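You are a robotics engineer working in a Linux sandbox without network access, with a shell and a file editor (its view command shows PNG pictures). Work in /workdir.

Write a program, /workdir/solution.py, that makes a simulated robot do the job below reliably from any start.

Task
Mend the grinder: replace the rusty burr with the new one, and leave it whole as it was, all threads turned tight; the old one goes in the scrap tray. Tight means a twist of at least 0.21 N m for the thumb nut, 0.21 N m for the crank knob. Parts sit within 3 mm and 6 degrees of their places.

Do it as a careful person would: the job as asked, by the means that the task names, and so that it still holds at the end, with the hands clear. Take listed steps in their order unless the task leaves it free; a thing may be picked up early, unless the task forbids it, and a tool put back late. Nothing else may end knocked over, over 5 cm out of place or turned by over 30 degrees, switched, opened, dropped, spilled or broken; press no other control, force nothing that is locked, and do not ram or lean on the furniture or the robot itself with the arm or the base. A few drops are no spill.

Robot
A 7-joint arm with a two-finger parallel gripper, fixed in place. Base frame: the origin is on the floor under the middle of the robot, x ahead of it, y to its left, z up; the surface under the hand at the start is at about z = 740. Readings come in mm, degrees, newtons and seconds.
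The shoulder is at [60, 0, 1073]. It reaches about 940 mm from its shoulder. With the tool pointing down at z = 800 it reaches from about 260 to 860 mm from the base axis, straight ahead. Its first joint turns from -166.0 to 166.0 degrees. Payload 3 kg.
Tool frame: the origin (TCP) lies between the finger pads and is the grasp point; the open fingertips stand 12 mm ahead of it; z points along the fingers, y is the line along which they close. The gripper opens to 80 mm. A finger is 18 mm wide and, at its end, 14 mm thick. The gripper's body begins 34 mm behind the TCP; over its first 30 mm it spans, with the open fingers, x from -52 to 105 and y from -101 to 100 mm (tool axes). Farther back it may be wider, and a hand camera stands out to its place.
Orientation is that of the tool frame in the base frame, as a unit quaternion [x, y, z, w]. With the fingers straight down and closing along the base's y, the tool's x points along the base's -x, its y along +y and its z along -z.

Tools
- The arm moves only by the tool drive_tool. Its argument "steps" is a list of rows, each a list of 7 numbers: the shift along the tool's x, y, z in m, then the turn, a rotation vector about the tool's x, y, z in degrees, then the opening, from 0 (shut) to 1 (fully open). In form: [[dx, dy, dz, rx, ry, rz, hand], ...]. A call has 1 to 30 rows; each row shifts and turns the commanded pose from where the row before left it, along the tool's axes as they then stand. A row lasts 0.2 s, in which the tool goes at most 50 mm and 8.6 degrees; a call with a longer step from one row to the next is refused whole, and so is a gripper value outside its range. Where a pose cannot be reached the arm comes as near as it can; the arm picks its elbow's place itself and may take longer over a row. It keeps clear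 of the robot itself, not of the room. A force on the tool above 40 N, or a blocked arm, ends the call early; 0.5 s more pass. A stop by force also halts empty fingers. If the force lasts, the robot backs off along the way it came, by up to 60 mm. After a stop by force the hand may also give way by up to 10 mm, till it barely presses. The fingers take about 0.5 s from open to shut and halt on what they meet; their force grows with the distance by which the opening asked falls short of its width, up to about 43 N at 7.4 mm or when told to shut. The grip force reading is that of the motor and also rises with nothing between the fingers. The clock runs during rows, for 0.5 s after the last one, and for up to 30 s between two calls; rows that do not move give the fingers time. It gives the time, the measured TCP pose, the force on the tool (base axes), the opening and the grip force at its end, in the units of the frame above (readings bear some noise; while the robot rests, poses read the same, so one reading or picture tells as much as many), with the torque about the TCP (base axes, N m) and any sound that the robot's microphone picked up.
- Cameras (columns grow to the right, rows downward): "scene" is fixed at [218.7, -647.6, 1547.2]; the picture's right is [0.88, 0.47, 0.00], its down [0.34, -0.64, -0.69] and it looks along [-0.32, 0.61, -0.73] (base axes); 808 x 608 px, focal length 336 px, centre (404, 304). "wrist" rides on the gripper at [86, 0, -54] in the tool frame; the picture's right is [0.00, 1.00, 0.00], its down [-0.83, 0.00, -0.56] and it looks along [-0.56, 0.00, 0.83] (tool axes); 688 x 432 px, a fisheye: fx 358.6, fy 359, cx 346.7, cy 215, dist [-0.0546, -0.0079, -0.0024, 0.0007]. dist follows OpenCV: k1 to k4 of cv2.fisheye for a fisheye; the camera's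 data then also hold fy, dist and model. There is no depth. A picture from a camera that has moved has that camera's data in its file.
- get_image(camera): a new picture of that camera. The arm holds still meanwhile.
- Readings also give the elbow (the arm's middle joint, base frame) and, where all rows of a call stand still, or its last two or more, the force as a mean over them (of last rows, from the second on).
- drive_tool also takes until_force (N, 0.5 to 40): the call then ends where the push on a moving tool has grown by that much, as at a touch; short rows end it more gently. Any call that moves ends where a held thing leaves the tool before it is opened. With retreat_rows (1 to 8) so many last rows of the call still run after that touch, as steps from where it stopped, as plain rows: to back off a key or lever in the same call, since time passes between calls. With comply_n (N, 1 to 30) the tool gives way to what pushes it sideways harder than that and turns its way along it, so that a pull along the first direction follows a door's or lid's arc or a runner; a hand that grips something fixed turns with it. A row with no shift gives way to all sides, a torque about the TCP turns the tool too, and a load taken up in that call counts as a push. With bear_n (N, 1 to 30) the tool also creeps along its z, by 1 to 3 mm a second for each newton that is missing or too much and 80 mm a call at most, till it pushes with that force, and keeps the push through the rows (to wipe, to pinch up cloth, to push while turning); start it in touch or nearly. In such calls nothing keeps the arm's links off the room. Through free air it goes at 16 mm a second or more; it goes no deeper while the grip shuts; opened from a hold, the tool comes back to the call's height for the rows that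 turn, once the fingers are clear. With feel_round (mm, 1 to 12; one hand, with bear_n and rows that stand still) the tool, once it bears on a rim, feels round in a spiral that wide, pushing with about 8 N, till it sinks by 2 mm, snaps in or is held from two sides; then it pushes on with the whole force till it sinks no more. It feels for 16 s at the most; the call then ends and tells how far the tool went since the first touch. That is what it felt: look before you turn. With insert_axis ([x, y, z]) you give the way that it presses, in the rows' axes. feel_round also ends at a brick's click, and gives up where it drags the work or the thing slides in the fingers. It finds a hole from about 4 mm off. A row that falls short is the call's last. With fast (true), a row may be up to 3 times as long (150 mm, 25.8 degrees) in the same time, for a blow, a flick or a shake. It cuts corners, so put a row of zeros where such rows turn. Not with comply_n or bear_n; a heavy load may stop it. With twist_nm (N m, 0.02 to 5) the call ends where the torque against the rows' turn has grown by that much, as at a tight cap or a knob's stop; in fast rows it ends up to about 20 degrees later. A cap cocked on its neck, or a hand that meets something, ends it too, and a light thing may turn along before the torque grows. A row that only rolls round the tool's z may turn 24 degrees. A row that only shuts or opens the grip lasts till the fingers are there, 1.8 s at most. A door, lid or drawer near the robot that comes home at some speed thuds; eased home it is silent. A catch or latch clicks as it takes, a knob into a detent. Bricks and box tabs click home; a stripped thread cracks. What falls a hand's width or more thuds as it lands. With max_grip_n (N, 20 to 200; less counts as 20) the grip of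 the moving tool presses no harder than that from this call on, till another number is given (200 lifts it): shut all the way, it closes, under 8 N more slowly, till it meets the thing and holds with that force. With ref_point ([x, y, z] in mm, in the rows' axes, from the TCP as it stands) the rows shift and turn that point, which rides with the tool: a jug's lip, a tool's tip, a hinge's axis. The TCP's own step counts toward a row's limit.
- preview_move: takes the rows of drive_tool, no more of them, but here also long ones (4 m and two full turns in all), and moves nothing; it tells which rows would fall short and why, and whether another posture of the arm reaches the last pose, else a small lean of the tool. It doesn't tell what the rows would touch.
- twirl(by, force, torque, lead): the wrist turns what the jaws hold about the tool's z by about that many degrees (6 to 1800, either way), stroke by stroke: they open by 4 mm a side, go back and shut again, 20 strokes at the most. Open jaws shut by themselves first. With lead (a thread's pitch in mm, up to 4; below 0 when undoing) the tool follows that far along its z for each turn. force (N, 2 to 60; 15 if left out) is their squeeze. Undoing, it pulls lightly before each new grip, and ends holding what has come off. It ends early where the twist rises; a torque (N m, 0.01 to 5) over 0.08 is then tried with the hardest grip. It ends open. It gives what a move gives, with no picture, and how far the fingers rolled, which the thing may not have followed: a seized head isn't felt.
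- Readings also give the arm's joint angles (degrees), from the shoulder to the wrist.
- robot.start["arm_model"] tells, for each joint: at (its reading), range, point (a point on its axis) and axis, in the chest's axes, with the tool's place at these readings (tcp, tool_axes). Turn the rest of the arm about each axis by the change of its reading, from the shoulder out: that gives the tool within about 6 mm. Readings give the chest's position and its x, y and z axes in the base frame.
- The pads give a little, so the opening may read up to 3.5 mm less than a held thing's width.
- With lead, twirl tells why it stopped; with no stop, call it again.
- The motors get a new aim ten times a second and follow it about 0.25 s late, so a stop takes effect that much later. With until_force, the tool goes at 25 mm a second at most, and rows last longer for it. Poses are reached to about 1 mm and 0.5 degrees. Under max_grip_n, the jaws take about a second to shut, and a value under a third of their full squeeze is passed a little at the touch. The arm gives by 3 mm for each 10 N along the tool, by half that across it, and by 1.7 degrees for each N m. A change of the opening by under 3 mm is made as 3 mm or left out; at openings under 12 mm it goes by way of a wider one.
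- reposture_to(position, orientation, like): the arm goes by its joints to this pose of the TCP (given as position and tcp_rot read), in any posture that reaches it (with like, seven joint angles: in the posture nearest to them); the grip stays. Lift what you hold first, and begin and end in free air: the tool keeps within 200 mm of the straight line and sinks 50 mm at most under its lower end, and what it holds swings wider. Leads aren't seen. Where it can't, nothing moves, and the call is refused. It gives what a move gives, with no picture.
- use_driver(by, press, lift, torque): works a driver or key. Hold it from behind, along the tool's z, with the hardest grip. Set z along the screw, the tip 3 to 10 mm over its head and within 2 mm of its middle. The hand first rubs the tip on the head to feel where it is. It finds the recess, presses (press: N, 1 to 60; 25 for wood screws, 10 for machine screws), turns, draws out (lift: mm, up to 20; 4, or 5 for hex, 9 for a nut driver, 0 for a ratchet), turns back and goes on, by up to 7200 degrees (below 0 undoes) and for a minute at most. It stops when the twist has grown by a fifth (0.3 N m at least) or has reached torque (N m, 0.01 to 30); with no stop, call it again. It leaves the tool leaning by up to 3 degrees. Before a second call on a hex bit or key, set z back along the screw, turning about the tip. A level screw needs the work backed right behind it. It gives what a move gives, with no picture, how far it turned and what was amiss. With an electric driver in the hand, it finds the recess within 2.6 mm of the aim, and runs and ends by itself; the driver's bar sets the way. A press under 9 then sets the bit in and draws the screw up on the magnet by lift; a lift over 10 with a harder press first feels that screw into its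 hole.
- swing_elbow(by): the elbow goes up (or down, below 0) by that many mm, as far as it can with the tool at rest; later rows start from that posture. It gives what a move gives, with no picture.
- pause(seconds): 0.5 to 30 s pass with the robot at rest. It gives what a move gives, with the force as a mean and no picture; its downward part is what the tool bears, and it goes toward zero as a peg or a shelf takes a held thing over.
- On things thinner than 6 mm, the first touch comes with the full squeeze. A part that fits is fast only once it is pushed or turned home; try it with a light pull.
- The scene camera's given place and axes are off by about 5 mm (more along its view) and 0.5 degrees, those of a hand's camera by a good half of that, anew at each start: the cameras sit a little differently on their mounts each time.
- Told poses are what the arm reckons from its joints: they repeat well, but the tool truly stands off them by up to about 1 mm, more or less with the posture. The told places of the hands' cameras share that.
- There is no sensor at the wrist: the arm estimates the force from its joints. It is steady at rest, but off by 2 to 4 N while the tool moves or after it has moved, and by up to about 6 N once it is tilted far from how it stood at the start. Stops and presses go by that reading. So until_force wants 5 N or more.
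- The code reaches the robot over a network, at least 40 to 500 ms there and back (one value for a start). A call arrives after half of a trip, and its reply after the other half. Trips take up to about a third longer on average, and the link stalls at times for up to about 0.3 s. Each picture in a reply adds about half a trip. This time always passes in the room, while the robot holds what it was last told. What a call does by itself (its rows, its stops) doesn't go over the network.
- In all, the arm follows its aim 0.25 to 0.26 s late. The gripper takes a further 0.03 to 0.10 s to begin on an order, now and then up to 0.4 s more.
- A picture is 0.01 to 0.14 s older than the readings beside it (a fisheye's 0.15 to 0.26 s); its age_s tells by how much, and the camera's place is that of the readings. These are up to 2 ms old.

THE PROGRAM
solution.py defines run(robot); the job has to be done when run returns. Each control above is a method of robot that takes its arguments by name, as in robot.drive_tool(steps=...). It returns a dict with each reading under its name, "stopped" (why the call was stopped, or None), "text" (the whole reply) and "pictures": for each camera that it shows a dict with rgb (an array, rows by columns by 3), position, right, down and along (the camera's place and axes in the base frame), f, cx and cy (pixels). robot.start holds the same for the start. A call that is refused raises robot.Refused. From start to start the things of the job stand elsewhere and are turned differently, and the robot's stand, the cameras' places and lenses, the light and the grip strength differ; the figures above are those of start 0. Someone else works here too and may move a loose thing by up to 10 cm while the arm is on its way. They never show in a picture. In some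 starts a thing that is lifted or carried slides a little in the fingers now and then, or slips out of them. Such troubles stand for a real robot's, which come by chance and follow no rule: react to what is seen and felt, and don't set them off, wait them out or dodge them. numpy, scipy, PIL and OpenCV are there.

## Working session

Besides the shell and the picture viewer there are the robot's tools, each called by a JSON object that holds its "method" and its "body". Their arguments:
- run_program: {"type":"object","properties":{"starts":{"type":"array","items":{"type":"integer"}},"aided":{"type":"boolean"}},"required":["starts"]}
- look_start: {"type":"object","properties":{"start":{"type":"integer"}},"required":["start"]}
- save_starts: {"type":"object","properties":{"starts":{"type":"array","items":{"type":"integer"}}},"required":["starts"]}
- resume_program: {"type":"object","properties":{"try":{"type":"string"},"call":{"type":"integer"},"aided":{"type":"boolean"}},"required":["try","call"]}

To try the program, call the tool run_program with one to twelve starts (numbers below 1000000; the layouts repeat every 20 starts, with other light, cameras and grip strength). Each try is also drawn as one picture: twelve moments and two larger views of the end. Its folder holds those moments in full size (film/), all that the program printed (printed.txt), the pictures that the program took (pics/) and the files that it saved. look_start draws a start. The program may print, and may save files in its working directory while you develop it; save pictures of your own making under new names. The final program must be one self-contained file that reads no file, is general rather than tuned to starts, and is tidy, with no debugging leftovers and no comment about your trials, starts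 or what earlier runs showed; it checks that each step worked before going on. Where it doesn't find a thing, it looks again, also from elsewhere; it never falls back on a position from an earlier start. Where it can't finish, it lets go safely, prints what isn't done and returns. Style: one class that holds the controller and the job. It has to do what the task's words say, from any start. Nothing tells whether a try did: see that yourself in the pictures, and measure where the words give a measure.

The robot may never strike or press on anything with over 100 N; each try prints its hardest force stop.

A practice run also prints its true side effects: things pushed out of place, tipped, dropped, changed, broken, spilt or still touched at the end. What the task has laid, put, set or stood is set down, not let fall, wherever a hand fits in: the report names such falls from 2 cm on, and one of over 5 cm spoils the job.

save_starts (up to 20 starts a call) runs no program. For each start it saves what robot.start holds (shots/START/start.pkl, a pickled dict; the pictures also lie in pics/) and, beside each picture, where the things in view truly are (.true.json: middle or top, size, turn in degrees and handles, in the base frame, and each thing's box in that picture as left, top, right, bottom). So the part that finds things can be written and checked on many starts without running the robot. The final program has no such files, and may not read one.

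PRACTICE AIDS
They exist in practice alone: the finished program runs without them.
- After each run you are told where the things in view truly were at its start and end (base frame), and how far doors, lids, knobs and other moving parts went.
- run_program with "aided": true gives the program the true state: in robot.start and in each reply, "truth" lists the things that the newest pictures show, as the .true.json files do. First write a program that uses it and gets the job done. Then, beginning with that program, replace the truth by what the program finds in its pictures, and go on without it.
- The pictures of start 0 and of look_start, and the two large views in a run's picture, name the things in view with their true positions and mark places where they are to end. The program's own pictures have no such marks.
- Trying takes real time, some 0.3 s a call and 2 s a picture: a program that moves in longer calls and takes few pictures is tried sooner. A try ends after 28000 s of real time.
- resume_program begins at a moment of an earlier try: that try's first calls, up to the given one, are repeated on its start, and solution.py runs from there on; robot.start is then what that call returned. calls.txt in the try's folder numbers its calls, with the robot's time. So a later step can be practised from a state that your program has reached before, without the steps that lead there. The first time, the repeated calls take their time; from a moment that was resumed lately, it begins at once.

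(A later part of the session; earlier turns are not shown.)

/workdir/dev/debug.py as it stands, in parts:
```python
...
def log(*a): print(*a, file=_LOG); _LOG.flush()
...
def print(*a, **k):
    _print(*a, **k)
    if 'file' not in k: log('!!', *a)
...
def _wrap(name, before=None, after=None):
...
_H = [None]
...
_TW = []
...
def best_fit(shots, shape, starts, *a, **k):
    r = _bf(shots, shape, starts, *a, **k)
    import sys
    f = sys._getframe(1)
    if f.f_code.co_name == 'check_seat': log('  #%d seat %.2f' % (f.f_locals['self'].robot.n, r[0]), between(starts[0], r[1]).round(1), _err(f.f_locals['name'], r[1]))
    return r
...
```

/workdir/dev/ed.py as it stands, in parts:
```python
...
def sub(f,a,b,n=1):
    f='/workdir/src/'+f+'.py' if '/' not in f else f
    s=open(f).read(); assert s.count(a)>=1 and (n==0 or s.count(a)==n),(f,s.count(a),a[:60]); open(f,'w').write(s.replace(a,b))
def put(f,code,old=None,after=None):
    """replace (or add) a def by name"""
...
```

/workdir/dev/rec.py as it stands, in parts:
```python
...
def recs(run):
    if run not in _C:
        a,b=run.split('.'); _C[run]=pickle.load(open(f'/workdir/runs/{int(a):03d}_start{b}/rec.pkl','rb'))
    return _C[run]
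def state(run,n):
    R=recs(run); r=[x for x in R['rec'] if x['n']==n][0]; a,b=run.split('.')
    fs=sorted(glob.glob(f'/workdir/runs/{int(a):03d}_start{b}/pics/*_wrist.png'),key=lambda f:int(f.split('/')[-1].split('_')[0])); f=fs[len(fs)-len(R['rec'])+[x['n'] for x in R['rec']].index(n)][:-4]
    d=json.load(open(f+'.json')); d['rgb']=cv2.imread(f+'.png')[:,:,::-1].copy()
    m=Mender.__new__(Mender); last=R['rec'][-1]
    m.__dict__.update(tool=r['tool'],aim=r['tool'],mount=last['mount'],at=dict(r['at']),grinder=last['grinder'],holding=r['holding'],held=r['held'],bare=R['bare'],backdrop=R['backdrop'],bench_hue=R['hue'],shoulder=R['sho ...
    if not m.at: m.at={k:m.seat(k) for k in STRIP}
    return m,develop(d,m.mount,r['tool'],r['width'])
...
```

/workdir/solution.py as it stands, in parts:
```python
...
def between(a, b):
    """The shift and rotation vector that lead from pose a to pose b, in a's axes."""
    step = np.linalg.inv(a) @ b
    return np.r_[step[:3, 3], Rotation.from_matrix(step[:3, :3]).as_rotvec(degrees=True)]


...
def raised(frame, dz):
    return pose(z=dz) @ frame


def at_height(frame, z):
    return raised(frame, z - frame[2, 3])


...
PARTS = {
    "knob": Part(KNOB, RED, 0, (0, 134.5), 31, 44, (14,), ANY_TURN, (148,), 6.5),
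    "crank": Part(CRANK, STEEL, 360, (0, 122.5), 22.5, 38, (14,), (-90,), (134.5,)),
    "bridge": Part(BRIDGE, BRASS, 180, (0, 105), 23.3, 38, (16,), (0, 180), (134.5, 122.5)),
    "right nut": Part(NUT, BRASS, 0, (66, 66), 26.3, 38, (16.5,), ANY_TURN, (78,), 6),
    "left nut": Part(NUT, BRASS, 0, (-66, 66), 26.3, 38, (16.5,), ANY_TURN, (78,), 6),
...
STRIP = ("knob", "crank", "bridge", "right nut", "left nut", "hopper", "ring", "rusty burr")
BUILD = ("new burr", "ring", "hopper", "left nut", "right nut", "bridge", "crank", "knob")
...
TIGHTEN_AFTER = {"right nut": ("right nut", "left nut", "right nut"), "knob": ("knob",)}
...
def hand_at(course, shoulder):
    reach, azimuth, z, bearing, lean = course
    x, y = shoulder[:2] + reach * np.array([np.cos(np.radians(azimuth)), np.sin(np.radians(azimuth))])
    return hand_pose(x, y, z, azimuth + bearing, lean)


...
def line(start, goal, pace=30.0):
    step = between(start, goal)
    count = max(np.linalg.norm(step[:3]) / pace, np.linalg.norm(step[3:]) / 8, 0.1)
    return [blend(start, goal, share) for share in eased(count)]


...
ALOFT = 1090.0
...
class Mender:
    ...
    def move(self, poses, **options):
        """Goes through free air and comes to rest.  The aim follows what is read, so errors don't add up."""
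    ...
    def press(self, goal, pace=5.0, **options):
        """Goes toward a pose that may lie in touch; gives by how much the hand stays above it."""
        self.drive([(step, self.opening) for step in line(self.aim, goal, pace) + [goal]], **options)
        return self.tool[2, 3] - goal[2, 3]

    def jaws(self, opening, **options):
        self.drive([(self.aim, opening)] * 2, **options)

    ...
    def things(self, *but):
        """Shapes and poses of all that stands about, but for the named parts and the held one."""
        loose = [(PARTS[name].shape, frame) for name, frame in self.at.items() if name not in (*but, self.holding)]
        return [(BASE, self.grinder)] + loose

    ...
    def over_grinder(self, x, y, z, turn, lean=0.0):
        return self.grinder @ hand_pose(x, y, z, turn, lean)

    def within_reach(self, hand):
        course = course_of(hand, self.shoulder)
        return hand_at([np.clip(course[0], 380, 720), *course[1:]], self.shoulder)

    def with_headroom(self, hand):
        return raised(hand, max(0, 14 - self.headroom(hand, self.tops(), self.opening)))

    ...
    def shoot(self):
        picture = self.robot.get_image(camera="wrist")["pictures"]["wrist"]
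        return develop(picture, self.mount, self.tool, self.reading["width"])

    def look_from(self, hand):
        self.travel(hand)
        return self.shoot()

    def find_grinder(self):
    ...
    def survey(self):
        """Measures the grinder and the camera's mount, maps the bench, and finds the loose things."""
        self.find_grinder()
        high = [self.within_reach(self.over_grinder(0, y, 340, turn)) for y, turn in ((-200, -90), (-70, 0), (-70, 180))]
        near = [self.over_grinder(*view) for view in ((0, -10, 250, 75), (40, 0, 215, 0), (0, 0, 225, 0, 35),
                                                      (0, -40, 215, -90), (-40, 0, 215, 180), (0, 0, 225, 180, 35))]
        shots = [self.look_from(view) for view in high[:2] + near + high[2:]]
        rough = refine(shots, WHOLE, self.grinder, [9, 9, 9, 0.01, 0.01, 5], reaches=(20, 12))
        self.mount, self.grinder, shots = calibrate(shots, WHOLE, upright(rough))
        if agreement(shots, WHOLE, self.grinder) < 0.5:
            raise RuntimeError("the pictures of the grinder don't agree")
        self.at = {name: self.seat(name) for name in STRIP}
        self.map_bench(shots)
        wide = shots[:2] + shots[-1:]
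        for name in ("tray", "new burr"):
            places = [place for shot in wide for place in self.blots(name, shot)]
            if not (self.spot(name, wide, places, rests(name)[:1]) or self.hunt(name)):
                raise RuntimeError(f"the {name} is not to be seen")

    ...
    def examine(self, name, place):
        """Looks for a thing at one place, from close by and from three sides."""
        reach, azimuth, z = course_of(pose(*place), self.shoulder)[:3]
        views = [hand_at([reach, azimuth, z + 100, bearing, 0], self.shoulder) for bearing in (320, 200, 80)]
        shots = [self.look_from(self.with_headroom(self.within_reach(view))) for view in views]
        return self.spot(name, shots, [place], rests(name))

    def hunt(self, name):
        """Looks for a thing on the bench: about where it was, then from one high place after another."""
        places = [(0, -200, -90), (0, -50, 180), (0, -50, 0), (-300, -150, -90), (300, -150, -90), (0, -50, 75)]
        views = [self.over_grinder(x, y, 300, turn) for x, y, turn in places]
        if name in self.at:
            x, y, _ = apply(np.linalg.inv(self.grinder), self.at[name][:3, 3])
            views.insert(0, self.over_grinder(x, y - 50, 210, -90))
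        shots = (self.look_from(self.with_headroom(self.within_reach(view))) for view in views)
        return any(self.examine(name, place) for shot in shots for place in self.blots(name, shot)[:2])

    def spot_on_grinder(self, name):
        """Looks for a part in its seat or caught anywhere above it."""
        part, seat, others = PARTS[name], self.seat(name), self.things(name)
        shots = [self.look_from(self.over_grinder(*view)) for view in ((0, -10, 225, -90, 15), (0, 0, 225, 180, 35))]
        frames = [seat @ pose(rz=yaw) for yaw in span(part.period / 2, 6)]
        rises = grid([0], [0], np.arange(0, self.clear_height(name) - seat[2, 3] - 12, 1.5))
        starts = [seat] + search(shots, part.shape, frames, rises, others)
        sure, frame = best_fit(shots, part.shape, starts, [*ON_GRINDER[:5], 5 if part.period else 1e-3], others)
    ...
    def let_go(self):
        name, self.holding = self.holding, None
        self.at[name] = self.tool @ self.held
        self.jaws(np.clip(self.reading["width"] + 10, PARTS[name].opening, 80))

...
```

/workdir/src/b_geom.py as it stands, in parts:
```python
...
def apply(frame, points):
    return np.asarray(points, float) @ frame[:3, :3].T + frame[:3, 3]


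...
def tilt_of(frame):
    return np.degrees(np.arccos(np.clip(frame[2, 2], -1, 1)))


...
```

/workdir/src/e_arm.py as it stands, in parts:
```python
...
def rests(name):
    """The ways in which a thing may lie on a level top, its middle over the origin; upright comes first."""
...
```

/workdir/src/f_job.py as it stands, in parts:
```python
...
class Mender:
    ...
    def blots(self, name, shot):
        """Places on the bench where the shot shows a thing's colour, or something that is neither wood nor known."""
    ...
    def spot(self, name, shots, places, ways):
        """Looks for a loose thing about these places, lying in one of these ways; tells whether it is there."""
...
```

```bash
cd /workdir; sed -n 361,700p src/f_job.py
```

```text
    def pick_from_above(self, name):
        if not self.pick(name, self.choices_from_above(name), 1):
            raise RuntimeError(f"the hand has no room to grip the {name}")

    # ------------------------------------------------------------ setting down

    def stance(self):
        """The hand's pose, heading along x, that stands the held part upright on the origin."""
        hand = np.linalg.inv(self.held)
        return pose(rz=-yaw_of(pad_axes(hand))) @ hand

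    def free_spot(self, stance, bearings, next_turn=None):
        """The hand's pose, from its stance and one of the bearings, that has the held part well apart from all else.

        With next_turn, the leaning hand can take it again there at that turn from its x.
        """
        part, tops, points = PARTS[self.holding], self.tops(), self.map_points()
        room = CELL * ndimage.distance_transform_edt(self.bare & (tops == 0))
        ranges = np.linalg.norm(points[..., :2] - self.shoulder[:2], axis=2)
        cost = np.linalg.norm(points - self.grinder[:3, 3], axis=2) + abs(ranges - 560) / 2 - 3 * np.minimum(room, 85)
        spots = sorted(map(tuple, np.argwhere(room[::4, ::4] > 40) * 4), key=lambda cell: cost[cell])
        for cell, bearing in product(spots, bearings):
            hand = pose(*points[cell], rz=course_of(pose(*points[cell]), self.shoulder)[1] + bearing) @ stance
            stand = hand @ self.held
            hands = [hand] if next_turn is None else [hand, grip_on(part, stand, yaw_of(stand) + next_turn, LEAN)]
            if (room[self.cells(apply(stand, part.shape.edges[::5, :3]))].min() > 35
                    and min(spare_reach(h, self.shoulder) for h in hands) > 55
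                    and min(self.headroom(h, tops, 80) for h in hands) > 15):
                return hand
        raise RuntimeError(f"there is no room to set the {self.holding} down")

    def set_down(self, hand):
        """Lowers the held part till it stands, lets go and looks at it."""
        name = self.holding
        point, heading = (hand @ self.held)[:3, 3], yaw_of(pad_axes(hand))
        self.check_hold(self.look_from(raised(hand, 25)))
        hand = pose(*point, rz=heading) @ self.stance()
        self.move(line(self.aim, raised(hand, 20)) + line(raised(hand, 20), raised(hand, 5), 8))
        if not any(self.press(raised(hand, -depth), 3) > 1 for depth in (2, 4, 6, 8)):
            raise RuntimeError(f"the {name} found nothing to stand on")
        self.let_go()
        self.at[name] = at_height(upright(self.at[name]), point[2])
        self.move(line(self.aim, raised(hand, 55), 20))
        if not self.confirm(name, [self.shoot()]):
            raise RuntimeError(f"the {name} did not stay where it was put")

    # ------------------------------------------------------------ threads

    def stroke_span(self, name):
        """The hand's pose at the clockwise end of its room round a threaded part, and that room."""
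        hand = self.seat_grips(name)[0]
        bearing = course_of(hand, self.shoulder)[3]
        room = 46 if PARTS[name].seat[0] else 360
        low, high = max(bearing - room, 70), min(bearing + room, 350)
        return bearing - low, high - low

    def stroke(self, name, hand, turn, push=0.0):
        """Opens, goes back to the pose hand, grips the part and turns it."""
        back = course_of(self.aim, self.shoulder)[3] - course_of(hand, self.shoulder)[3]
        here, gripping = hand @ pose(rz=-back), raised(hand, -push)
        way = [(step, PARTS[name].opening) for step in [self.aim, here, *roll(here, back)]]
        way += [(step, 0) for step in [hand, gripping, *roll(gripping, turn)]]
        if not self.drive(way, max_grip_n=GRIP):
            raise RuntimeError(f"the hand was stopped while turning the {name}")
        if abs(self.reading["width"] - PARTS[name].width) > 2.5:
            raise RuntimeError(f"the fingers missed the {name}")

    def unscrew(self, name):
        """Undoes the part between the open fingers till it follows a light pull."""
        part = PARTS[name]
        to_end, room = self.stroke_span(name)
        hand, hold = self.aim @ pose(rz=to_end), np.linalg.inv(self.aim) @ self.at[name]
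        left = part.thread - between(self.seat(name), self.at[name])[2]
        for turned in np.arange(0, 360 * (part.thread + 4), room):
            self.stroke(name, raised(hand, min(turned / 360, left)), -room)
            if turned + room > 360 * left:
                rest = self.aim
                if self.press(raised(rest, 3)) > -1 and self.press(raised(rest, 5)) > -1.2:
                    self.holding, self.held = name, hold
                    return
                self.press(rest)
        raise RuntimeError(f"the {name} does not come off")

    def run_down(self, name):
        """Screws the part between the open fingers on, till it is just short of bearing."""
        to_end, room = self.stroke_span(name)
        hand = self.aim @ pose(rz=to_end - room)
        for turned in np.arange(0, 360 * FREE_TURNS - room, room):
            self.stroke(name, raised(hand, -turned / 360), room, 2 if turned < 540 else 0.6)
        self.jaws(PARTS[name].opening)

    def tighten(self, name):
        """Turns a threaded part on, till twice running it gives little way under a twist well over what is asked."""
        self.reach_into_grinder(name)
        hand, firm = self.aim @ pose(rz=-30), 0
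        for _ in range(20):
            self.stroke(name, hand, 0)
            self.drive([(hand @ pose(rz=turn), 0) for turn in range(4, 61, 4)], twist_nm=TIGHT)
            halted = "torque" in (self.reading["stopped"] or "") and between(hand, self.tool)[5] < 25
            firm = firm + 1 if halted else 0
            if firm == 2:
                self.jaws(PARTS[name].opening)
                return self.check_seat(name)
        raise RuntimeError(f"the {name} does not get tight")

    # ------------------------------------------------------------ the job

    def reach_into_grinder(self, name):
        """Brings the open fingers round a part that is on the grinder."""
        seat = self.seat(name)
        hand = upright(self.at[name]) @ np.linalg.inv(seat) @ self.seat_grips(name)[0]
        drift = self.seen_seat(name, self.look_before(name, hand)) @ np.linalg.inv(seat)
        self.at[name] = drift @ self.at[name]
        self.lower_to(drift @ hand)

    def take_off(self, name):
        if name not in self.mounted:
            return
        self.reach_into_grinder(name)
        if PARTS[name].thread:
            self.unscrew(name)
        else:
            self.close_on(name)
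        self.park(name)

    def park(self, name):
        """Draws the held part off the grinder, if it is on it, and stands it on the bench."""
        rise = self.clear_height(name) - (self.aim @ self.held)[2, 3] if name in self.mounted else 20
        top = raised(self.aim, max(rise, 0))
        self.move(line(self.aim, raised(self.aim, np.clip(rise, 0, 20)), 8), until_force=20)
        self.move(line(self.aim, top, 12))
        self.mounted.discard(name)
        self.check_hold(self.shoot())
        bearings = (35, 55, 80) if tilt_of(self.held) < 140 else (course_of(self.aim, self.shoulder)[3], 180, 120, 240)
        self.set_down(self.free_spot(self.stance(), bearings))

    def clear_height(self, name):
        """The height at which a part's foot is free of its shaft or stud."""
        return self.grinder[2, 3] + (78 if PARTS[name].seat[0] else 148) + 12

    def fetch(self, name):
        """Takes a part off the bench with a grip that fits at the grinder, moving it first if need be."""
        part = PARTS[name]
        if len(part.heights) == 1:
            return self.pick_from_above(name)
        turn = yaw_of(pad_axes(self.seat_grips(name)[0])) - yaw_of(self.grinder)
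        for _ in range(3):
            if self.pick(name, [(yaw_of(self.at[name]) + turn + extra - 90, LEAN) for extra in part.turns], 10):
                return
            self.pick_from_above(name)
            offset = yaw_of(pad_axes(np.linalg.inv(self.held))) - turn
            self.set_down(self.free_spot(self.stance(), offset + np.array([45, 30, 65, 90, 120]), turn))
        raise RuntimeError(f"the hand has no room to grip the {name}")

    def line_up(self, name):
        """From one picture of part and grinder, the hand's pose that has the held part in its seat."""
        shot = self.shoot()
        if self.check_hold(shot) > 4:
            raise RuntimeError(f"the {name} tipped in the fingers")
        return self.seated_hand(name, self.seen_seat(name, shot))

    def seated_hand(self, name, seat):
        """The hand's pose that has the held part in the seat, turned as suits the hand best."""
        period = PARTS[name].period
        hand = seat @ np.linalg.inv(self.held)
        turn = min((wrap(yaw_of(pad_axes(grip)) - yaw_of(pad_axes(hand))) for grip in self.seat_grips(name)), key=abs)
        return seat @ pose(rz=turn - (wrap(turn, period) if period else 0)) @ np.linalg.inv(self.held)

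    def feel_in(self, hand):
        """Moves a part that bears on a rim round in a small spiral; gives the pose at which it sank."""
        axes = pad_axes(hand)
        wiggle = 0.7 if self.holding == "hopper" else 3.0
        for radius in (0.8, 1.5, 2.2, 3.0):
            angles = np.linspace(0, 2 * np.pi, int(8 + 4 * radius))
            way = [axes @ pose(radius * np.cos(a), radius * np.sin(a), rz=wiggle * np.sin(3 * a)) for a in angles]
            self.drive([(step @ np.linalg.inv(axes) @ hand, 0) for step in way])
            if self.press(hand) < 1.3:
                return pose(*(self.tool - hand)[:2, 3]) @ hand
        raise RuntimeError(f"the {self.holding} does not go on")

    def sink(self, home, height):
        """Lowers the held part to this height over its seat, feeling it in wherever it catches.

        Takes and gives the hand's pose that has the part in its seat.
        """
        for _ in range(4):
            goal = raised(home, height)
            far = self.aim[2, 3] > goal[2, 3] + 8
            if (self.press(goal, 8, until_force=12) if far else self.press(goal, 3)) < 1.3:
                return home
            bearing = at_height(home, self.tool[2, 3] - 3)
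            if self.press(bearing, 3) > 1.3:
                home = at_height(self.feel_in(bearing), home[2, 3])
        raise RuntimeError(f"the {self.holding} keeps catching")

    def put_on(self, name):
        part, seat = PARTS[name], self.seat(name)
        self.take_off(name)
        self.fetch(name)
        self.travel(raised(self.seated_hand(name, seat), self.clear_height(name) - seat[2, 3]))
        self.mounted.add(name)
        home, rims = self.line_up(name), np.subtract(part.rims, part.seat[1])
        self.move([at_height(home, self.aim[2, 3])])
        self.sink(home, rims[0] + 4)
        home = self.line_up(name)
        for rim in rims:
            home = self.sink(self.sink(home, rim + 2.5), rim - 3)
        home = self.sink(home, part.thread + 3)
        if not 0.5 < self.press(raised(home, part.thread - 2.5), 3) < 4.5:
            raise RuntimeError(f"the {name} does not come to rest at the right height")
        self.let_go()
        if part.thread:
            self.move([grip_on(part, raised(home @ self.held, part.thread), yaw_of(self.seat_grips(name)[0]), 0)])
            self.run_down(name)
        self.check_seat(name)

    def check_seat(self, name):
        """Lifts the hand and looks whether a part is in its seat.  Only touch tells a burr's height and turn."""
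        part, seat = PARTS[name], self.seat(name)
        self.at[name] = seat
        self.move(line(self.aim, raised(self.aim, 55), 20))
        slack = [2, 2, 2 if len(part.heights) == 1 else 0.1, 1, 1, 5 if part.period > 90 else 1e-3]
        sure, frame = best_fit([self.shoot()], part.shape, [seat], slack, self.things(name))
        error = between(seat, frame)
        if sure < 0.4 or np.linalg.norm(error[:3]) > 2.8 or np.linalg.norm(error[3:5]) > 5.5 or abs(error[5]) > 5:
            raise RuntimeError(f"the {name} does not sit right")

    def over_tray(self):
        """The hand's pose that stands the held part in the tray."""
        tray, tops = self.at["tray"], self.tops()
        azimuth = course_of(tray, self.shoulder)[1]
        for x, bearing in product((0, -25, 25), range(90, 375, 15)):
            hand = pose(*apply(tray, [x, 0, 4]), rz=azimuth + bearing) @ self.stance()
            if spare_reach(hand, self.shoulder) > 5 and self.headroom(hand, tops, PARTS[self.holding].opening) > 4:
                return hand
        raise RuntimeError("the hand has no room over the tray")

    def in_tray(self, name):
        inside = np.linalg.inv(self.at["tray"]) @ self.at[name]
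        return bool(in_solids([slab(68, 53, -5, 55)], apply(inside, PARTS[name].shape.edges[:, :3])).all())

    def sees_tray(self, view):
        return self.spot("tray", [self.look_from(view)], [self.at["tray"][:3, 3]], rests("tray"))

    def scrap(self, name):
        reach, azimuth, z = course_of(self.at["tray"], self.shoulder)[:3]
        view = self.with_headroom(self.within_reach(hand_at([reach, azimuth, z + 150, 180, 0], self.shoulder)))
        if not (self.sees_tray(view) or self.hunt("tray")):
            raise RuntimeError("the tray is not to be seen")
        if self.in_tray(name):
            return
        self.pick_from_above(name)
        if not self.sees_tray(raised(self.over_tray(), 110)):
            raise RuntimeError("the tray is not where it was")
        self.set_down(self.over_tray())
        if not self.in_tray(name):
            raise RuntimeError(f"the {name} is not in the tray")

    # ------------------------------------------------------------ after a mishap

    def locate(self, name):
        by_seat = np.linalg.norm((self.at[name] - self.seat(name))[:2, 3]) < 30
        looks = (self.spot_on_grinder, self.hunt) if by_seat else (self.hunt, self.spot_on_grinder)
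        if not any(look(name) for look in looks):
            raise RuntimeError(f"the {name} is not to be seen")

    def handy(self, name):
        """Whether the job can go on with a part as it is now."""
        if name in self.mounted or name == "rusty burr" and self.in_tray(name):
            return True
        standing = tilt_of(self.at[name]) < 1 and abs(self.at[name][2, 3] - self.grinder[2, 3]) < 1
        return standing and self.free_grip(name, self.choices_from_above(name), 1) is not None

    def rescue(self, name):
        """Takes a part that has fallen over or is hemmed in, and puts it in the open as upright as the hand can."""
        maps = [np.maximum(self.tops(name, margin=margin), self.grinder[2, 3]) for margin in (2, 1, 0)]
        for tops, (hand, opening, lean) in product(maps, rescue_grips(name, self.at[name])):
            if spare_reach(hand, self.shoulder) > 10 and self.headroom(hand, tops, opening) > 0:
                break
        else:
            raise RuntimeError(f"the hand has no room to take the {name} up")
        self.opening = opening
        self.travel(self.with_headroom(raised(hand, 45)))
        self.lower_to(hand)
        self.jaws(0, max_grip_n=GRIP)
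        self.holding, self.held = name, np.linalg.inv(self.tool) @ self.at[name]
        self.move(line(self.aim, raised(self.aim, 20), 8))
        stance = hand_pose(0, 0, 0, 0, lean)
        stance = raised(stance, -apply(stance, self.bulk())[:, 2].min())
        hand = self.free_spot(stance, (90, 75) if lean > 40 else (180, 240, 120))
        self.travel(raised(hand, 20))
        self.press(hand, until_force=12)
        self.let_go()
        if not self.examine(name, at_height(self.at[name], self.grinder[2, 3])[:3, 3]):
            self.locate(name)

    def recover(self, name):
        """Gets the hand empty and the part to a known place from which it can be taken."""
        if self.holding:
            return self.park(name)
        self.jaws(max(PARTS[name].opening, self.reading["width"]))
        self.locate(name)
        for _ in range(5):
            if self.handy(name):
                return
            self.rescue(name)
        raise RuntimeError(f"the {name} does not come to stand")

    def persist(self, step, name):
        for attempt in range(6):
            try:
                if attempt:
                    self.recover(name)
                return step(name)
            except (RuntimeError, self.robot.Refused) as trouble:
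                print(f"Trouble: {trouble}.")
        raise RuntimeError(f"the {name} could not be dealt with")

    def work(self):
        self.survey()
        for name in STRIP:
            self.persist(self.take_off, name)
        for name in BUILD:
            self.persist(self.put_on, name)
            for threaded in TIGHTEN_AFTER.get(name, ()):
                self.persist(self.tighten, threaded)
        self.persist(self.scrap, "rusty burr")
        self.move(line(self.aim, raised(self.aim, 120)))


def run(robot):
    Mender(robot).work()
```

```bash
cd /workdir; cat dev/mk.sh dev/debug.py dev/resume.py dev/drop.py dev/ed.py dev/rec.py; cat /tmp/x.py; cat dev/g9.py
```

```text
cd /workdir; cat src/[a-f]_*.py > solution.py; [ "$1" = final ] || cat dev/debug.py $1 >> solution.py; python3 -m py_compile solution.py; rm -rf __pycache__; wc -l solution.py


# ---- development only
import pickle, time, traceback
np.set_printoptions(precision=2, suppress=True, linewidth=200)
_LOG = open('log.txt', 'w'); _JL = open('joints.txt', 'w'); _REC = []; _TRUTH = {}
def log(*a): print(*a, file=_LOG); _LOG.flush()
_print = print
def print(*a, **k):
    _print(*a, **k)
    if 'file' not in k: log('!!', *a)
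def _truth(r):
    tr = r.get('truth')
    if tr:
        _TRUTH.clear()
        for t in tr:
            if 'centre' in t: _TRUTH.setdefault(t['name'], []).append(t)
_TN = {'knob': 'crank knob', 'crank': 'grinder crank', 'bridge': 'bearing bridge', 'right nut': 'thumb nut', 'left nut': 'thumb nut', 'hopper': 'grinder hopper', 'ring': 'ring burr', 'tray': 'scrap tray'}
_TC = {'knob': (0,0,10), 'crank': (0,39.6,28), 'bridge': (0,0,8.75), 'right nut': (0,0,7.5), 'left nut': (0,0,7.5), 'hopper': (0,0,22.5), 'ring': (0,0,13), 'tray': (0,0,12.5)}
def _err(name, F):
    ts = _TRUTH.get(_TN.get(name, name))
    if not ts or F is None: return ''
    c = apply(F, _TC.get(name, (0, 0, 15))); t = min(ts, key=lambda t: np.linalg.norm(c - t['centre']))
    return 'ERR %s yaw %.1f/%s tilt %.1f/%s' % (np.round(c - t['centre'], 1), yaw_of(F), t['yaw'], tilt_of(F), t['tilt'])
class _Spy:
    def __init__(s, robot): s.r = robot; s.start = robot.start; s.Refused = robot.Refused; s.n = 0; s.t = 0
    def __getattr__(s, k):
        def call(**kw):
            s.n += 1
            r = getattr(s.r, k)(**kw); _truth(r); s.t = r.get('clock', s.t)
            if 'joint angles' in r: _print(s.n, k, np.round(r['joint angles']), np.round(r['elbow']), np.round(r['position']), r['contact_force'], r['width'], file=_JL, flush=True)
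            if r.get('stopped') and 'torque grew' not in r['stopped']: log('  #%d STOPPED' % s.n, r['stopped'][:170], r.get('contact_force'), r.get('width'), r.get('position'))
            if 'sound' in r['text'].lower() or 'heard' in r['text'].lower(): log('  #%d SOUND' % s.n, [l for l in r['text'].split('\n') if 'sound' in l.lower() or 'heard' in l.lower()])
            if k in ('swing_elbow', 'reposture_to'): log('  #%d swing' % s.n, r['joint angles'])
            return r
        return call
_agree = agreement; _AG = []
def agreement(*a, **k):
    v = _agree(*a, **k); _AG.append(v); return v
def _wrap(name, before=None, after=None):
    f = getattr(Mender, name, None)
    if f is None: return
    def g(self, *a, **k):
        if before: before(self, *a)
        n = len(_AG); r = f(self, *a, **k)
        if after: after(self, r, np.array(_AG[n:]), *a)
        return r
    g.__name__ = name; setattr(Mender, name, g)
def _G(s, F): return np.round(between(s.grinder, F)[:3])
for _n in ('persist', 'hunt', 'recover', 'rescue'):
    _wrap(_n, lambda s, *a, n=_n: log('== %s %s #%d t=%.0f cpu=%.0f' % (n, ' '.join(getattr(x, '__name__', x) for x in a), s.robot.n, s.robot.t, time.process_time())))
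_wrap('survey', None, lambda s, r, ag: log('survey mount', between(np.eye(4), s.mount), between(np.eye(4), s.grinder), _err('hopper', s.at['hopper'])))
_wrap('spot', None, lambda s, r, ag, name, *a: log('  spot', name, r, np.sort(ag)[::-1][:6], _err(name, s.at.get(name))))
_wrap('spot_on_grinder', None, lambda s, r, ag, name, *a: log('  on_grinder', name, r, ag, _G(s, s.at[name]), _err(name, s.at.get(name))))
_wrap('confirm', None, lambda s, r, ag, name, *a: log('  #%d confirm' % s.robot.n, name, r, ag, _G(s, s.at[name]), _err(name, s.at[name])))
_H = [None]
_wrap('check_hold', lambda s, *a: _H.append(s.tool @ s.held), lambda s, r, ag, sh: log('  #%d hold' % s.robot.n, np.r_[(s.tool @ s.held - _H[-1])[:3, 3] @ pad_axes(s.tool)[:3, :3], r].round(1), '%.2f' % _agree([sh], PARTS[s.holding].shape, s.tool @ s.held, s.things()), 'w', s.reading['width'], _err(s.holding, s.tool @ s.held)))
_wrap('press', None, lambda s, r, ag, goal, *a: log('  #%d press %.1f' % (s.robot.n, r), (s.tool - goal)[:2, 3], s.reading['contact_force'], 'foot %.1f' % ((s.tool @ s.held)[2, 3] - s.grinder[2, 3]) if s.holding else ''))
_wrap('close_on', None, lambda s, r, ag, *a: log('  #%d closed' % s.robot.n, s.reading['width'], s.reading['gripper_force'], course_of(s.tool, s.shoulder).round(), np.round(s.reading['joint angles'])))
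_wrap('feel_in', lambda s, *a: log('  FEEL', s.holding))
_TW = []
_wrap('drive', None, lambda s, r, ag, *a: _TW.append((s.reading['wrist_torque'][2], s.reading['width'])))
_wrap('reach_into_grinder', None, lambda *a: _TW.clear()); _wrap('put_on', None, lambda *a: _TW.clear()); _wrap('run_down', lambda *a: _TW.clear(), lambda *a: (log('  run', ' '.join('%.1f' % t for t, w in _TW)), _TW.clear()))
_wrap('check_seat', lambda s, name: PARTS[name].thread and _TW and log('  twists', name, ' '.join('%.2f(%.1f)' % (a[0] - b[0], a[1]) for a, b in zip(_TW[::2], _TW[1::2]))))
_bf = best_fit
def best_fit(shots, shape, starts, *a, **k):
    r = _bf(shots, shape, starts, *a, **k)
    import sys
    f = sys._getframe(1)
    if f.f_code.co_name == 'check_seat': log('  #%d seat %.2f' % (f.f_locals['self'].robot.n, r[0]), between(starts[0], r[1]).round(1), _err(f.f_locals['name'], r[1]))
    return r
def _rec(s, r, ag): _REC.append(dict(n=s.robot.n, tool=s.tool, width=s.reading['width'], mount=s.mount, at=dict(s.at), grinder=s.grinder, holding=s.holding, held=s.held, truth=dict(_TRUTH)))
_wrap('shoot', None, _rec)
def run(robot):
    m = Mender(_Spy(robot))
    try: m.work()
    except Exception: log(traceback.format_exc()[-900:]); print(traceback.format_exc()[-200:])
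    log('END #%d t=%.0f cpu=%.0f' % (m.robot.n, m.robot.t, time.process_time()))
    pickle.dump(dict(rec=_REC, bare=m.bare, backdrop=m.backdrop, hue=m.bench_hue, shoulder=m.shoulder), open('rec.pkl', 'wb'))
_wrap('let_go', lambda s: log('  #%d let_go' % s.robot.n, s.reading['width'], course_of(s.tool, s.shoulder).round(), 'tilt %.0f' % tilt_of(s.tool @ s.held)) if tilt_of(s.tool @ s.held) > 3 else None)

def resumed(robot, run, n):
    R = pickle.load(open('/workdir/runs/%s/rec.pkl' % run, 'rb')); r = [x for x in R['rec'] if x['n'] <= n][-1]
    m = Mender.__new__(Mender); m.robot = _Spy(robot); m.robot.n = n; m.note(robot.start); _truth(robot.start)
    m.__dict__.update(aim=m.tool, mount=r['mount'], at=dict(r['at']), grinder=r['grinder'], holding=r['holding'], held=r['held'], bare=R['bare'], backdrop=R['backdrop'], bench_hue=R['hue'], shoulder=R['shoulder'])
    m.opening = 0 if m.holding else robot.start['width']
    m.mounted = {k for k, F in m.at.items() if k != 'tray' and np.linalg.norm((F - m.seat(k))[:2, 3]) < 10}
    return m
def tr(m, name):
    ts = _TRUTH.get(_TN.get(name, name), [])
    if not ts: return None
    t = min(ts, key=lambda t: np.linalg.norm(m.seat(name)[:3, 3] - t['centre'])); return apply(np.linalg.inv(m.grinder), t['centre']).round(1), t['yaw'], t['tilt']
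def toss(m, name, x, y, z, lean=55, pick=-25):
    """development test: lets a part fall from a tilted hand, then runs the recovery"""
    log('#### toss', name, x, y, z, lean)
    try:
        part = PARTS[name]
        turns = (90, 270) if name == 'bridge' else (0, 180) if name == 'crank' else (90, 270) if name == 'hopper' else ANY_TURN
        for turn in turns:
            p = apply(m.at[name], FALLS[name].waist); p[2] = max(p[2], m.grinder[2, 3] + (15.5 if name == 'bridge' else 17))
            hand = hand_pose(*p, yaw_of(m.at[name]) + turn, pick if name != 'bridge' else -5) @ pose(z=2 * (name == 'bridge'))
            op = 74 if name == 'bridge' else part.opening
            if spare_reach(hand, m.shoulder) > 5 and m.headroom(hand, m.tops(name), op) > 1: break
        else: return log('no toss grip')
        m.opening = op; m.travel(m.with_headroom(raised(hand, 45))); m.lower_to(hand); m.jaws(0, max_grip_n=GRIP)
        m.holding, m.held = name, np.linalg.inv(m.tool) @ m.at[name]
        m.move(line(m.aim, raised(m.aim, 20), 8))
        c = course_of(m.over_grinder(x, y, z, 0), m.shoulder)
        m.travel(m.with_headroom(hand_at([*c[:3], 90, lean], m.shoulder)))
        m.let_go(); m.jaws(80); m.robot.pause(seconds=2)
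    except Exception: return log(traceback.format_exc()[-100:])
    for _ in range(1):
        try: m.recover(name); break
        except (RuntimeError, m.robot.Refused) as e: log('!!', e)
    log('#### result', name, _err(name, m.at[name]))
def finish(m):
    pickle.dump(dict(rec=_REC, bare=m.bare, backdrop=m.backdrop, hue=m.bench_hue, shoulder=m.shoulder), open('rec.pkl', 'wb'))
import re
def sub(f,a,b,n=1):
    f='/workdir/src/'+f+'.py' if '/' not in f else f
    s=open(f).read(); assert s.count(a)>=1 and (n==0 or s.count(a)==n),(f,s.count(a),a[:60]); open(f,'w').write(s.replace(a,b))
def put(f,code,old=None,after=None):
    """replace (or add) a def by name"""
    f='/workdir/src/'+f+'.py'; s=open(f).read(); code=code.strip('\n')
    def where(name):
        m=re.search(r'^( *)def %s\('%name,s,re.M); ind=m.group(1)
        e=re.compile(r'\n+(?= {0,%d}\S)|\n*\Z'%len(ind)).search(s,m.end()); return m.start(),e.start(),ind
    if after:
        a,b,ind=where(after); s=s[:b]+('\n\n' if ind else '\n\n\n')+code+s[b:]
    else:
        a,b,ind=where(old or re.search(r'def (\w+)\(',code).group(1))
        s=s[:a]+code+s[b:] if code else s[:a].rstrip('\n')+s[b:]
    open(f,'w').write(s)
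__name__='x'
exec(open('/workdir/dev/bundle.py').read())
for f in ('e_arm','f_job'): exec(open(f'/workdir/src/{f}.py').read())
_C={}
def recs(run):
    if run not in _C:
        a,b=run.split('.'); _C[run]=pickle.load(open(f'/workdir/runs/{int(a):03d}_start{b}/rec.pkl','rb'))
    return _C[run]
def state(run,n):
    R=recs(run); r=[x for x in R['rec'] if x['n']==n][0]; a,b=run.split('.')
    fs=sorted(glob.glob(f'/workdir/runs/{int(a):03d}_start{b}/pics/*_wrist.png'),key=lambda f:int(f.split('/')[-1].split('_')[0])); f=fs[len(fs)-len(R['rec'])+[x['n'] for x in R['rec']].index(n)][:-4]
    d=json.load(open(f+'.json')); d['rgb']=cv2.imread(f+'.png')[:,:,::-1].copy()
    m=Mender.__new__(Mender); last=R['rec'][-1]
    m.__dict__.update(tool=r['tool'],aim=r['tool'],mount=last['mount'],at=dict(r['at']),grinder=last['grinder'],holding=r['holding'],held=r['held'],bare=R['bare'],backdrop=R['backdrop'],bench_hue=R['hue'],shoulder=R['shoulder'],reading=dict(width=r['width']),truth=r['truth'])
    if not m.at: m.at={k:m.seat(k) for k in STRIP}
    return m,develop(d,m.mount,r['tool'],r['width'])
TN = {'knob': 'crank knob', 'crank': 'grinder crank', 'bridge': 'bearing bridge', 'right nut': 'thumb nut', 'left nut': 'thumb nut', 'hopper': 'grinder hopper', 'ring': 'ring burr', 'tray': 'scrap tray'}
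def partfit(solids,bores,plain,items,reach=5):
    shape,names=tagged(solids,bores,plain=plain); n=len(names); pl=shape._replace(edges=shape.edges[:,:9])
    H=np.zeros((2*n,2*n)); b=np.zeros(2*n); W=np.zeros(n); N=np.zeros(n); res=[]
    for s,fr,slack,others in items:
        if len(seen_full(s,shape,fr))<30: continue
        slack=np.array(slack); F=refine([s],pl,fr,slack,others); e=seen_full(s,shape,F)
        for o,p in others: e=e[~hidden(s,apply(F,e[:,:3]),o,p,0.6)]
        if len(e)<20: continue
        mt=match_edges(s,e[:,:6],F,reach)
        err=lambda fr,dd=0: ((project(s,apply(fr,e[:,:3]+dd))-mt[1])*mt[2]).sum(1)
        r=err(F); w=np.sqrt(mt[3]/(1+(r/(reach/3))**2)); A=np.array([(err(F@pose(*0.01*np.eye(6)[i]))-r)/0.01 for i in range(6)]).T*w[:,None]
        g=e[:,9].astype(int); B=np.zeros((len(e),2*n)); k=np.arange(len(e))
        for j,dd in enumerate((e[:,10:13],np.array([0,0,1.]))): B[k,2*g+j]=(err(F,0.01*dd)-r)/0.01*w
        P=np.linalg.inv(A.T@A+np.diag(1/slack**2)); H+=B.T@B-B.T@A@P@A.T@B; b+=B.T@(r*w)-B.T@A@P@(A.T@(r*w)+between(fr,F)/slack**2)
        np.add.at(W,g,w*w); np.add.at(N,g,1); res.append((s,pl,F,others,between(fr,F)))
    x=-np.linalg.solve(H+0.5*np.eye(2*n),b)
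    for i,nm in enumerate(names):
        if N[i]>0: print('%-40s n%5d sure %.2f'%(nm,N[i],W[i]/N[i]),x[2*i:2*i+2])
    return res
def views(runs,names,maxd=260,held=True):
    out=[]
    for run in runs:
        prev=None
        for r in recs(run)['rec']:
            for name in names:
                if name not in r['at']: continue
                h=r['holding']==name
                F=r['tool']@r['held'] if h else r['at'][name]
                ts=r['truth'].get(TN.get(name,name),[])
                if not ts or np.linalg.norm(apply(r['tool'],[86,0,-55])-F[:3,3])>maxd: continue
                t=min(ts,key=lambda t:np.linalg.norm(F[:3,3]-t['centre']))
                if t['tilt']>0 or (h and not held): continue
                m,s=state(run,r['n']); F=pose(*F[:3,3],rz=yaw_of(F))
                out.append((s,F,[2,2,.5,.1,.1,4 if PARTS[name].period else .001],m.things(name)))
    return out
def run(robot):
    m = resumed(robot, '021_start0', 214)
    try:
        for name in ('right nut', 'knob', 'bridge', 'new burr', 'ring', 'crank', 'hopper', 'rusty burr'):
            x, y, _ = apply(np.linalg.inv(m.grinder), apply(m.at[name], FALLS[name].waist)).round()
            toss(m, name, x, y, 40, 62)
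    except Exception: log(traceback.format_exc()[-900:])
    finish(m)
exec(open('dev/rec.py').read())
cal=pickle.load(open('dev/cal.pkl','rb'))
_a=agreement; AG=[]
def agreement(sh,shape,F,*a): v=_a(sh,shape,F,*a); AG.append((v,F)); return v
for st in STARTS:
    S,T,G=dataset(st); x,F=cal[st]; S={k:mounted(s,x[:6]) for k,s in S.items()}
    m=Mender.__new__(Mender); m.grinder=F; m.shoulder=np.array([60,0,1073.]); m.holding=None; m.mounted=set(); m.at={k:m.seat(k) for k in STRIP}
    shots=[S[k] for k in ('s0','s2','c80','d0','d-90','d-180','s1')]; m.map_bench(shots)
    for n in ('tray','new burr'):
        AG.clear(); t0=time.time(); W=shots[:2]+shots[-1:]; ok=m.spot(n,W,[p for s in W for p in m.blots(n,s)],rests(n)[:1]); t=T[TN.get(n,n)]; P=pose(*t['centre'][:2],740,rz=t['yaw'])
        print(st,n,ok,ok and (between(P,m.at[n])[:2],round(wrap(yaw_of(m.at[n])-t['yaw'],PARTS[n].period))),'true %.2f false %.2f'%tuple(max([0]+[v for v,F in AG if (np.linalg.norm((F-P)[:2,3])<8)==k]) for k in (True,False)),'%.1fs'%(time.time()-t0),end=' | ')
    print()
```

```bash
cd /workdir; cat > dev/g20.py <<'E'
exec(open('dev/rec.py').read())
_a=agreement; AG=[]
def agreement(sh,shape,F,*a): v=_a(sh,shape,F,*a); AG.append((v,F)); return v
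for ns in ((370,372,374),(377,379,381)):
    ms=[state('28.0',n) for n in ns]; m=ms[-1][0]; m.mounted=set(); shots=[s for _,s in ms]
    t=m.truth['new burr'][0]; print(t)
    for off in ((0,0),(15,10),(-20,15)):
        AG.clear(); t0=time.time()
        ok=m.spot('new burr',shots,[np.array([660.+off[0],313+off[1],740])],rests('new burr'))
        print(ok,[(round(v,2),apply(F,[0,0,15]).round(),round(tilt_of(F))) for v,F in sorted(AG,key=lambda a:-a[0])[:6]],round(time.time()-t0,1))
R=recs('28.0'); print([r['n'] for r in R['rec']])
for n in [r['n'] for r in R['rec'] if 362<r['n']<400]:
    m,s=state('28.0',n); print(n,[p[:2].round() for p in m.blots('new burr',s)], s.camera[:3,3].round())
E
python3 dev/g20.py; python3 dev/g9.py
```

```text
{'name': 'new burr', 'centre': [660.0, 313.0, 757.0], 'size': [42.0, 42.0, 30.0], 'yaw': 123.0, 'tilt': 112, 'foot_top_z': [731.0, 783.0]}
True [(0.84, array([659., 313., 756.]), 112), (0.83, array([659., 313., 756.]), 112), (0.83, array([659., 313., 756.]), 112), (0.83, array([659., 313., 756.]), 112), (0.83, array([659., 313., 756.]), 112), (0.83, array([659., 313., 756.]), 112)] 4.0
True [(0.84, array([659., 313., 756.]), 112), (0.84, array([659., 313., 756.]), 112), (0.84, array([659., 313., 756.]), 112), (0.84, array([659., 313., 756.]), 112), (0.84, array([659., 313., 756.]), 112), (0.82, array([659., 313., 756.]), 112)] 3.9
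True [(0.83, array([659., 313., 756.]), 112), (0.83, array([659., 313., 756.]), 112), (0.83, array([659., 313., 756.]), 112), (0.83, array([659., 313., 756.]), 112), (0.83, array([659., 313., 756.]), 112), (0.82, array([659., 313., 756.]), 112)] 3.8
{'name': 'new burr', 'centre': [660.0, 313.0, 757.0], 'size': [42.0, 42.0, 30.0], 'yaw': 123.0, 'tilt': 112, 'foot_top_z': [731.0, 783.0]}
True [(0.73, array([659., 313., 757.]), 112), (0.72, array([659., 313., 757.]), 112), (0.72, array([659., 313., 757.]), 112), (0.72, array([659., 313., 757.]), 112), (0.72, array([659., 313., 757.]), 112), (0.7, array([659., 313., 757.]), 112)] 4.0
True [(0.73, array([659., 313., 757.]), 112), (0.72, array([659., 313., 757.]), 112), (0.72, array([659., 313., 757.]), 112), (0.72, array([659., 313., 757.]), 112), (0.71, array([659., 313., 757.]), 112), (0.71, array([659., 313., 757.]), 112)] 4.0
True [(0.72, array([659., 313., 757.]), 112), (0.72, array([659., 313., 757.]), 112), (0.72, array([659., 313., 757.]), 112), (0.72, array([659., 313., 757.]), 112), (0.71, array([659., 313., 757.]), 112), (0.7, array([659., 313., 757.]), 112)] 3.9
[231, 234, 236, 241, 254, 256, 258, 273, 275, 277, 291, 296, 298, 300, 310, 312, 314, 329, 332, 334, 336, 347, 349, 351, 368, 370, 372, 374, 377, 379, 381, 384, 389, 391, 393, 396, 398, 400, 402, 407, 409, 411, 414, 416, 418, 421, 423, 425, 427, 430, 432, 434, 437, 440, 442, 444, 449, 451, 453, 455, 458, 460, 462, 465, 467, 469, 474, 477, 479, 481, 484, 486, 488, 490, 492]
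368 [array([875., 302.]), array([663., 316.]), array([846., 338.])] [ 546.  245. 1004.]
370 [array([861., 338.]), array([584., 818.]), array([659., 313.])] [818. 220. 894.]
372 [array([705., 507.]), array([659., 334.]), array([730., 468.])] [667. 193. 894.]
374 [array([953., 303.]), array([868., 331.]), array([836., 362.])] [720. 339. 893.]
377 [array([634., 663.]), array([779., 419.]), array([659., 313.])] [749. 297. 894.]
379 [array([871., 299.]), array([811., 373.]), array([666., 320.])] [602. 251. 894.]
381 [array([1080.,  267.]), array([663., 316.]), array([758., 447.])] [636. 401. 893.]
384 [array([882., 295.]), array([666., 313.]), array([539., -41.])] [ 345.  204. 1094.]
389 [array([864., 334.]), array([659., 313.]), array([581., 829.])] [820. 212. 893.]
391 [array([659., 334.]), array([708., 504.]), array([800., 391.])] [668. 187. 893.]
393 [array([868., 331.]), array([953., 303.]), array([832., 359.])] [722. 332. 893.]
396 [array([638., 659.]), array([779., 419.]), array([659., 313.])] [752. 292. 894.]
398 [array([875., 295.]), array([815., 370.]), array([1218.,  214.])] [605. 248. 893.]
0 tray True (array([-0.69, -0.5 ]), 1) true 0.70 false 0.51 4.9s | 0 new burr True (array([ 1.01, -0.47]), -14) true 0.87 false 0.40 4.8s | 
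1 tray True (array([-1.23,  0.34]), 0) true 0.67 false 0.48 5.5s | 1 new burr True (array([0.09, 0.16]), 4) true 0.88 false 0.46 7.6s | 
3 tray True (array([0.33, 1.45]), 0) true 0.68 false 0.47 10.8s | 3 new burr True (array([-1.03, -0.21]), 0) true 0.89 false 0.48 8.9s | 
4 tray True (array([-0.98,  0.89]), 0) true 0.67 false 0.47 7.9s | 4 new burr True (array([ 0.56, -0.24]), 3) true 0.89 false 0.44 6.6s | 
5 tray True (array([-0.66,  0.39]), -1) true 0.69 false 0.46 9.9s | 5 new burr True (array([-0.14, -0.34]), -5) true 0.87 false 0.43 8.7s | 
9 tray True (array([-1.8 ,  2.69]), 0) true 0.76 false 0.57 9.3s | 9 new burr True (array([ 0.25, -0.59]), -10) true 0.88 false 0.47 5.8s | 
11 tray True (array([-2.36,  0.29]), 1) true 0.66 false 0.50 8.6s | 11 new burr True (array([-1.65,  1.17]), -1) true 0.82 false 0.46 7.1s | 
13 tray True (array([1.64, 1.29]), 0) true 0.64 false 0.45 7.0s | 13 new burr True (array([-0.41,  0.28]), -2) true 0.80 false 0.43 8.0s | 
16 tray True (array([-1.9 , -0.82]), 0) true 0.67 false 0.30 8.9s | 16 new burr True (array([-0.92,  0.39]), -1) true 0.86 false 0.37 6.1s | 
17 tray True (array([0.2 , 1.98]), 0) true 0.63 false 0.43 6.0s | 17 new burr True (array([-0.04, -0.66]), 5) true 0.84 false 0.46 7.3s | 
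18 tray True (array([-1.51, -0.46]), 0) true 0.67 false 0.21 6.7s | 18 new burr True (array([0.73, 0.4 ]), -9) true 0.85 false 0.43 6.4s | 
19 tray True (array([0.25, 3.1 ]), 0) true 0.66 false 0.41 8.4s | 19 new burr True (array([-0.03,  0.19]), 5) true 0.86 false 0.42 7.6s | 
```

```bash
cd /workdir; cat > /tmp/e.py <<'E'
exec(open('dev/ed.py').read())
put('f_job','''
    def hunt(self, name):
        """Looks for a thing on the bench: about where it was, then from one high place after another."""
        places = [(0, -200, -90), (0, -50, 180), (0, -50, 0), (-300, -150, -90), (300, -150, -90), (0, -50, 75)]
        views = [self.over_grinder(x, y, 300, turn) for x, y, turn in places]
        if name in self.at:
            x, y, _ = apply(np.linalg.inv(self.grinder), self.at[name][:3, 3])
            views.insert(0, self.over_grinder(x, y - 50, 210, -90))
        examined = []
        for view in views:
            for place in self.blots(name, self.look_from(self.vantage(view))):
                if all(np.linalg.norm(place - other) > 20 for other in examined):
                    examined.append(place)
                    if self.examine(name, place):
                        return True
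        return False
''')
put('f_job','''
    def vantage(self, hand):
        return self.with_headroom(self.within_reach(hand))
''',after='with_headroom')
sub('f_job','shots = [self.look_from(self.with_headroom(self.within_reach(view))) for view in views]','shots = [self.look_from(self.vantage(view)) for view in views]')
sub('f_job','view = self.with_headroom(self.within_reach(hand_at([reach, azimuth, z + 150, 180, 0], self.shoulder)))','view = self.vantage(hand_at([reach, azimuth, z + 150, 180, 0], self.shoulder))')
sub('f_job','''        self.find_grinder()
        high = [self.within_reach(self.over_grinder(0, y, 340, turn)) for y, turn in ((-200, -90), (-70, 0), (-70, 180))]
''','''        self.mount, self.backdrop = np.eye(4), None
        self.find_grinder()
        high = [self.within_reach(self.over_grinder(0, y, 340, turn))
                for y, turn in ((-200, -90), (-70, 0), (-70, 180))]
''')
put('f_job','''
    def look_over(self):
        """Checks from two sides that the outer parts are all in their seats."""
        shots = [self.look_from(self.vantage(self.over_grinder(x, 0, 215, turn))) for x, turn in ((40, 0), (-40, 180))]
        for name in ("hopper", "left nut", "right nut", "bridge", "crank", "knob"):
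            self.judge_seat(name, shots)
''',after='scrap')
put('f_job','''
    def judge_seat(self, name, shots):
        """Checks that the shots show a part in its seat.  Only touch tells a burr's height and turn."""
        part, seat = PARTS[name], self.seat(name)
        slack = [2, 2, 2 if len(part.heights) == 1 else 0.1, 1, 1, 5 if part.period > 90 else 1e-3]
        sure, frame = best_fit(shots, part.shape, [seat], slack, self.things(name))
        error = between(seat, frame)
        if sure < 0.4 or np.linalg.norm(error[:3]) > 2.8 or np.linalg.norm(error[3:5]) > 5.5 or abs(error[5]) > 5.5:
            raise RuntimeError(f"the {name} does not sit right")

    def check_seat(self, name):
        self.at[name] = self.seat(name)
        self.move(line(self.aim, raised(self.aim, 55), 20))
        self.judge_seat(name, [self.shoot()])
''',old='check_seat')
put('f_job','''
    def attempt(self, action, *names):
        """Does one thing; tells whether it worked."""
        try:
            action(*names)
        except (RuntimeError, self.robot.Refused) as trouble:
            print(f"Trouble: {trouble}.")
            return False
        return True

    def persist(self, step, *names):
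        """Tries a step, and again after each recovery; tells whether it worked in the end."""
        return self.attempt(step, *names) or any(
            all(self.attempt(self.recover, name) for name in names) and self.attempt(step, *names) for _ in range(5))

    def ground(self):
        """Lowers the held part onto whatever is under it and lets go."""
        self.press(at_height(self.aim, self.grinder[2, 3]), 8, until_force=10)
        self.let_go()

    def withdraw(self):
        self.jaws(min(self.reading["width"] + 10, 80))
        self.move(line(self.aim, at_height(self.aim, ALOFT)))
''',old='persist')
put('f_job','''
    def work(self):
        plan = [(self.survey,)] + [(self.take_off, name) for name in STRIP]
        for name in BUILD:
            plan += [(self.put_on, name)] + [(self.tighten, threaded) for threaded in TIGHTEN_AFTER.get(name, ())]
        plan += [(self.scrap, "rusty burr"), (self.look_over,)]
        while plan and self.persist(*plan[0]):
            del plan[0]
        if self.holding:
            self.attempt(self.park, self.holding)
        if self.holding:
            self.attempt(self.ground)
        self.attempt(self.withdraw)
        left = [" the ".join([step.__name__.replace("_", " "), *names]) for step, *names in plan]
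        print(f"Not done: {', '.join(left)}." if left else "The grinder is mended.")
''')
E
python3 /tmp/e.py; python3 - <<'E'
s=open('/workdir/dev/debug.py').read()
s=s.replace("f.f_code.co_name == 'check_seat'","f.f_code.co_name == 'judge_seat'")
a=s.index("_TW = []"); b=s.index("_bf = best_fit")
s=s[:a]+'''_TW = []
_wrap('drive', lambda s, *a: _H.append(s.tool), lambda s, r, ag, way: len(way) == 15 and way[0][1] == 0 and _TW.append('%.0f%s(%.2f)' % (between(_H[-1], s.tool)[5], '*' if s.reading['stopped'] else '', s.reading['wrist_torque'][2])))
_wrap('tighten', lambda *a: _TW.clear(), lambda s, r, ag, name: log('  twists', name, *_TW))
'''+s[b:]
s=s.replace("log('  #%d seat %.2f' % (f.f_locals['self'].robot.n, r[0])","log('  #%d seat %s %.2f' % (f.f_locals['self'].robot.n, f.f_locals['name'], r[0])")
open('/workdir/dev/debug.py','w').write(s)
E
sh dev/mk.sh; awk 'length>120{print FILENAME": "FNR": "length}' src/*.py; python3 -m pyflakes solution.py 2>&1 | head
```

```text
1440 solution.py
python3.13: No module named pyflakes
```

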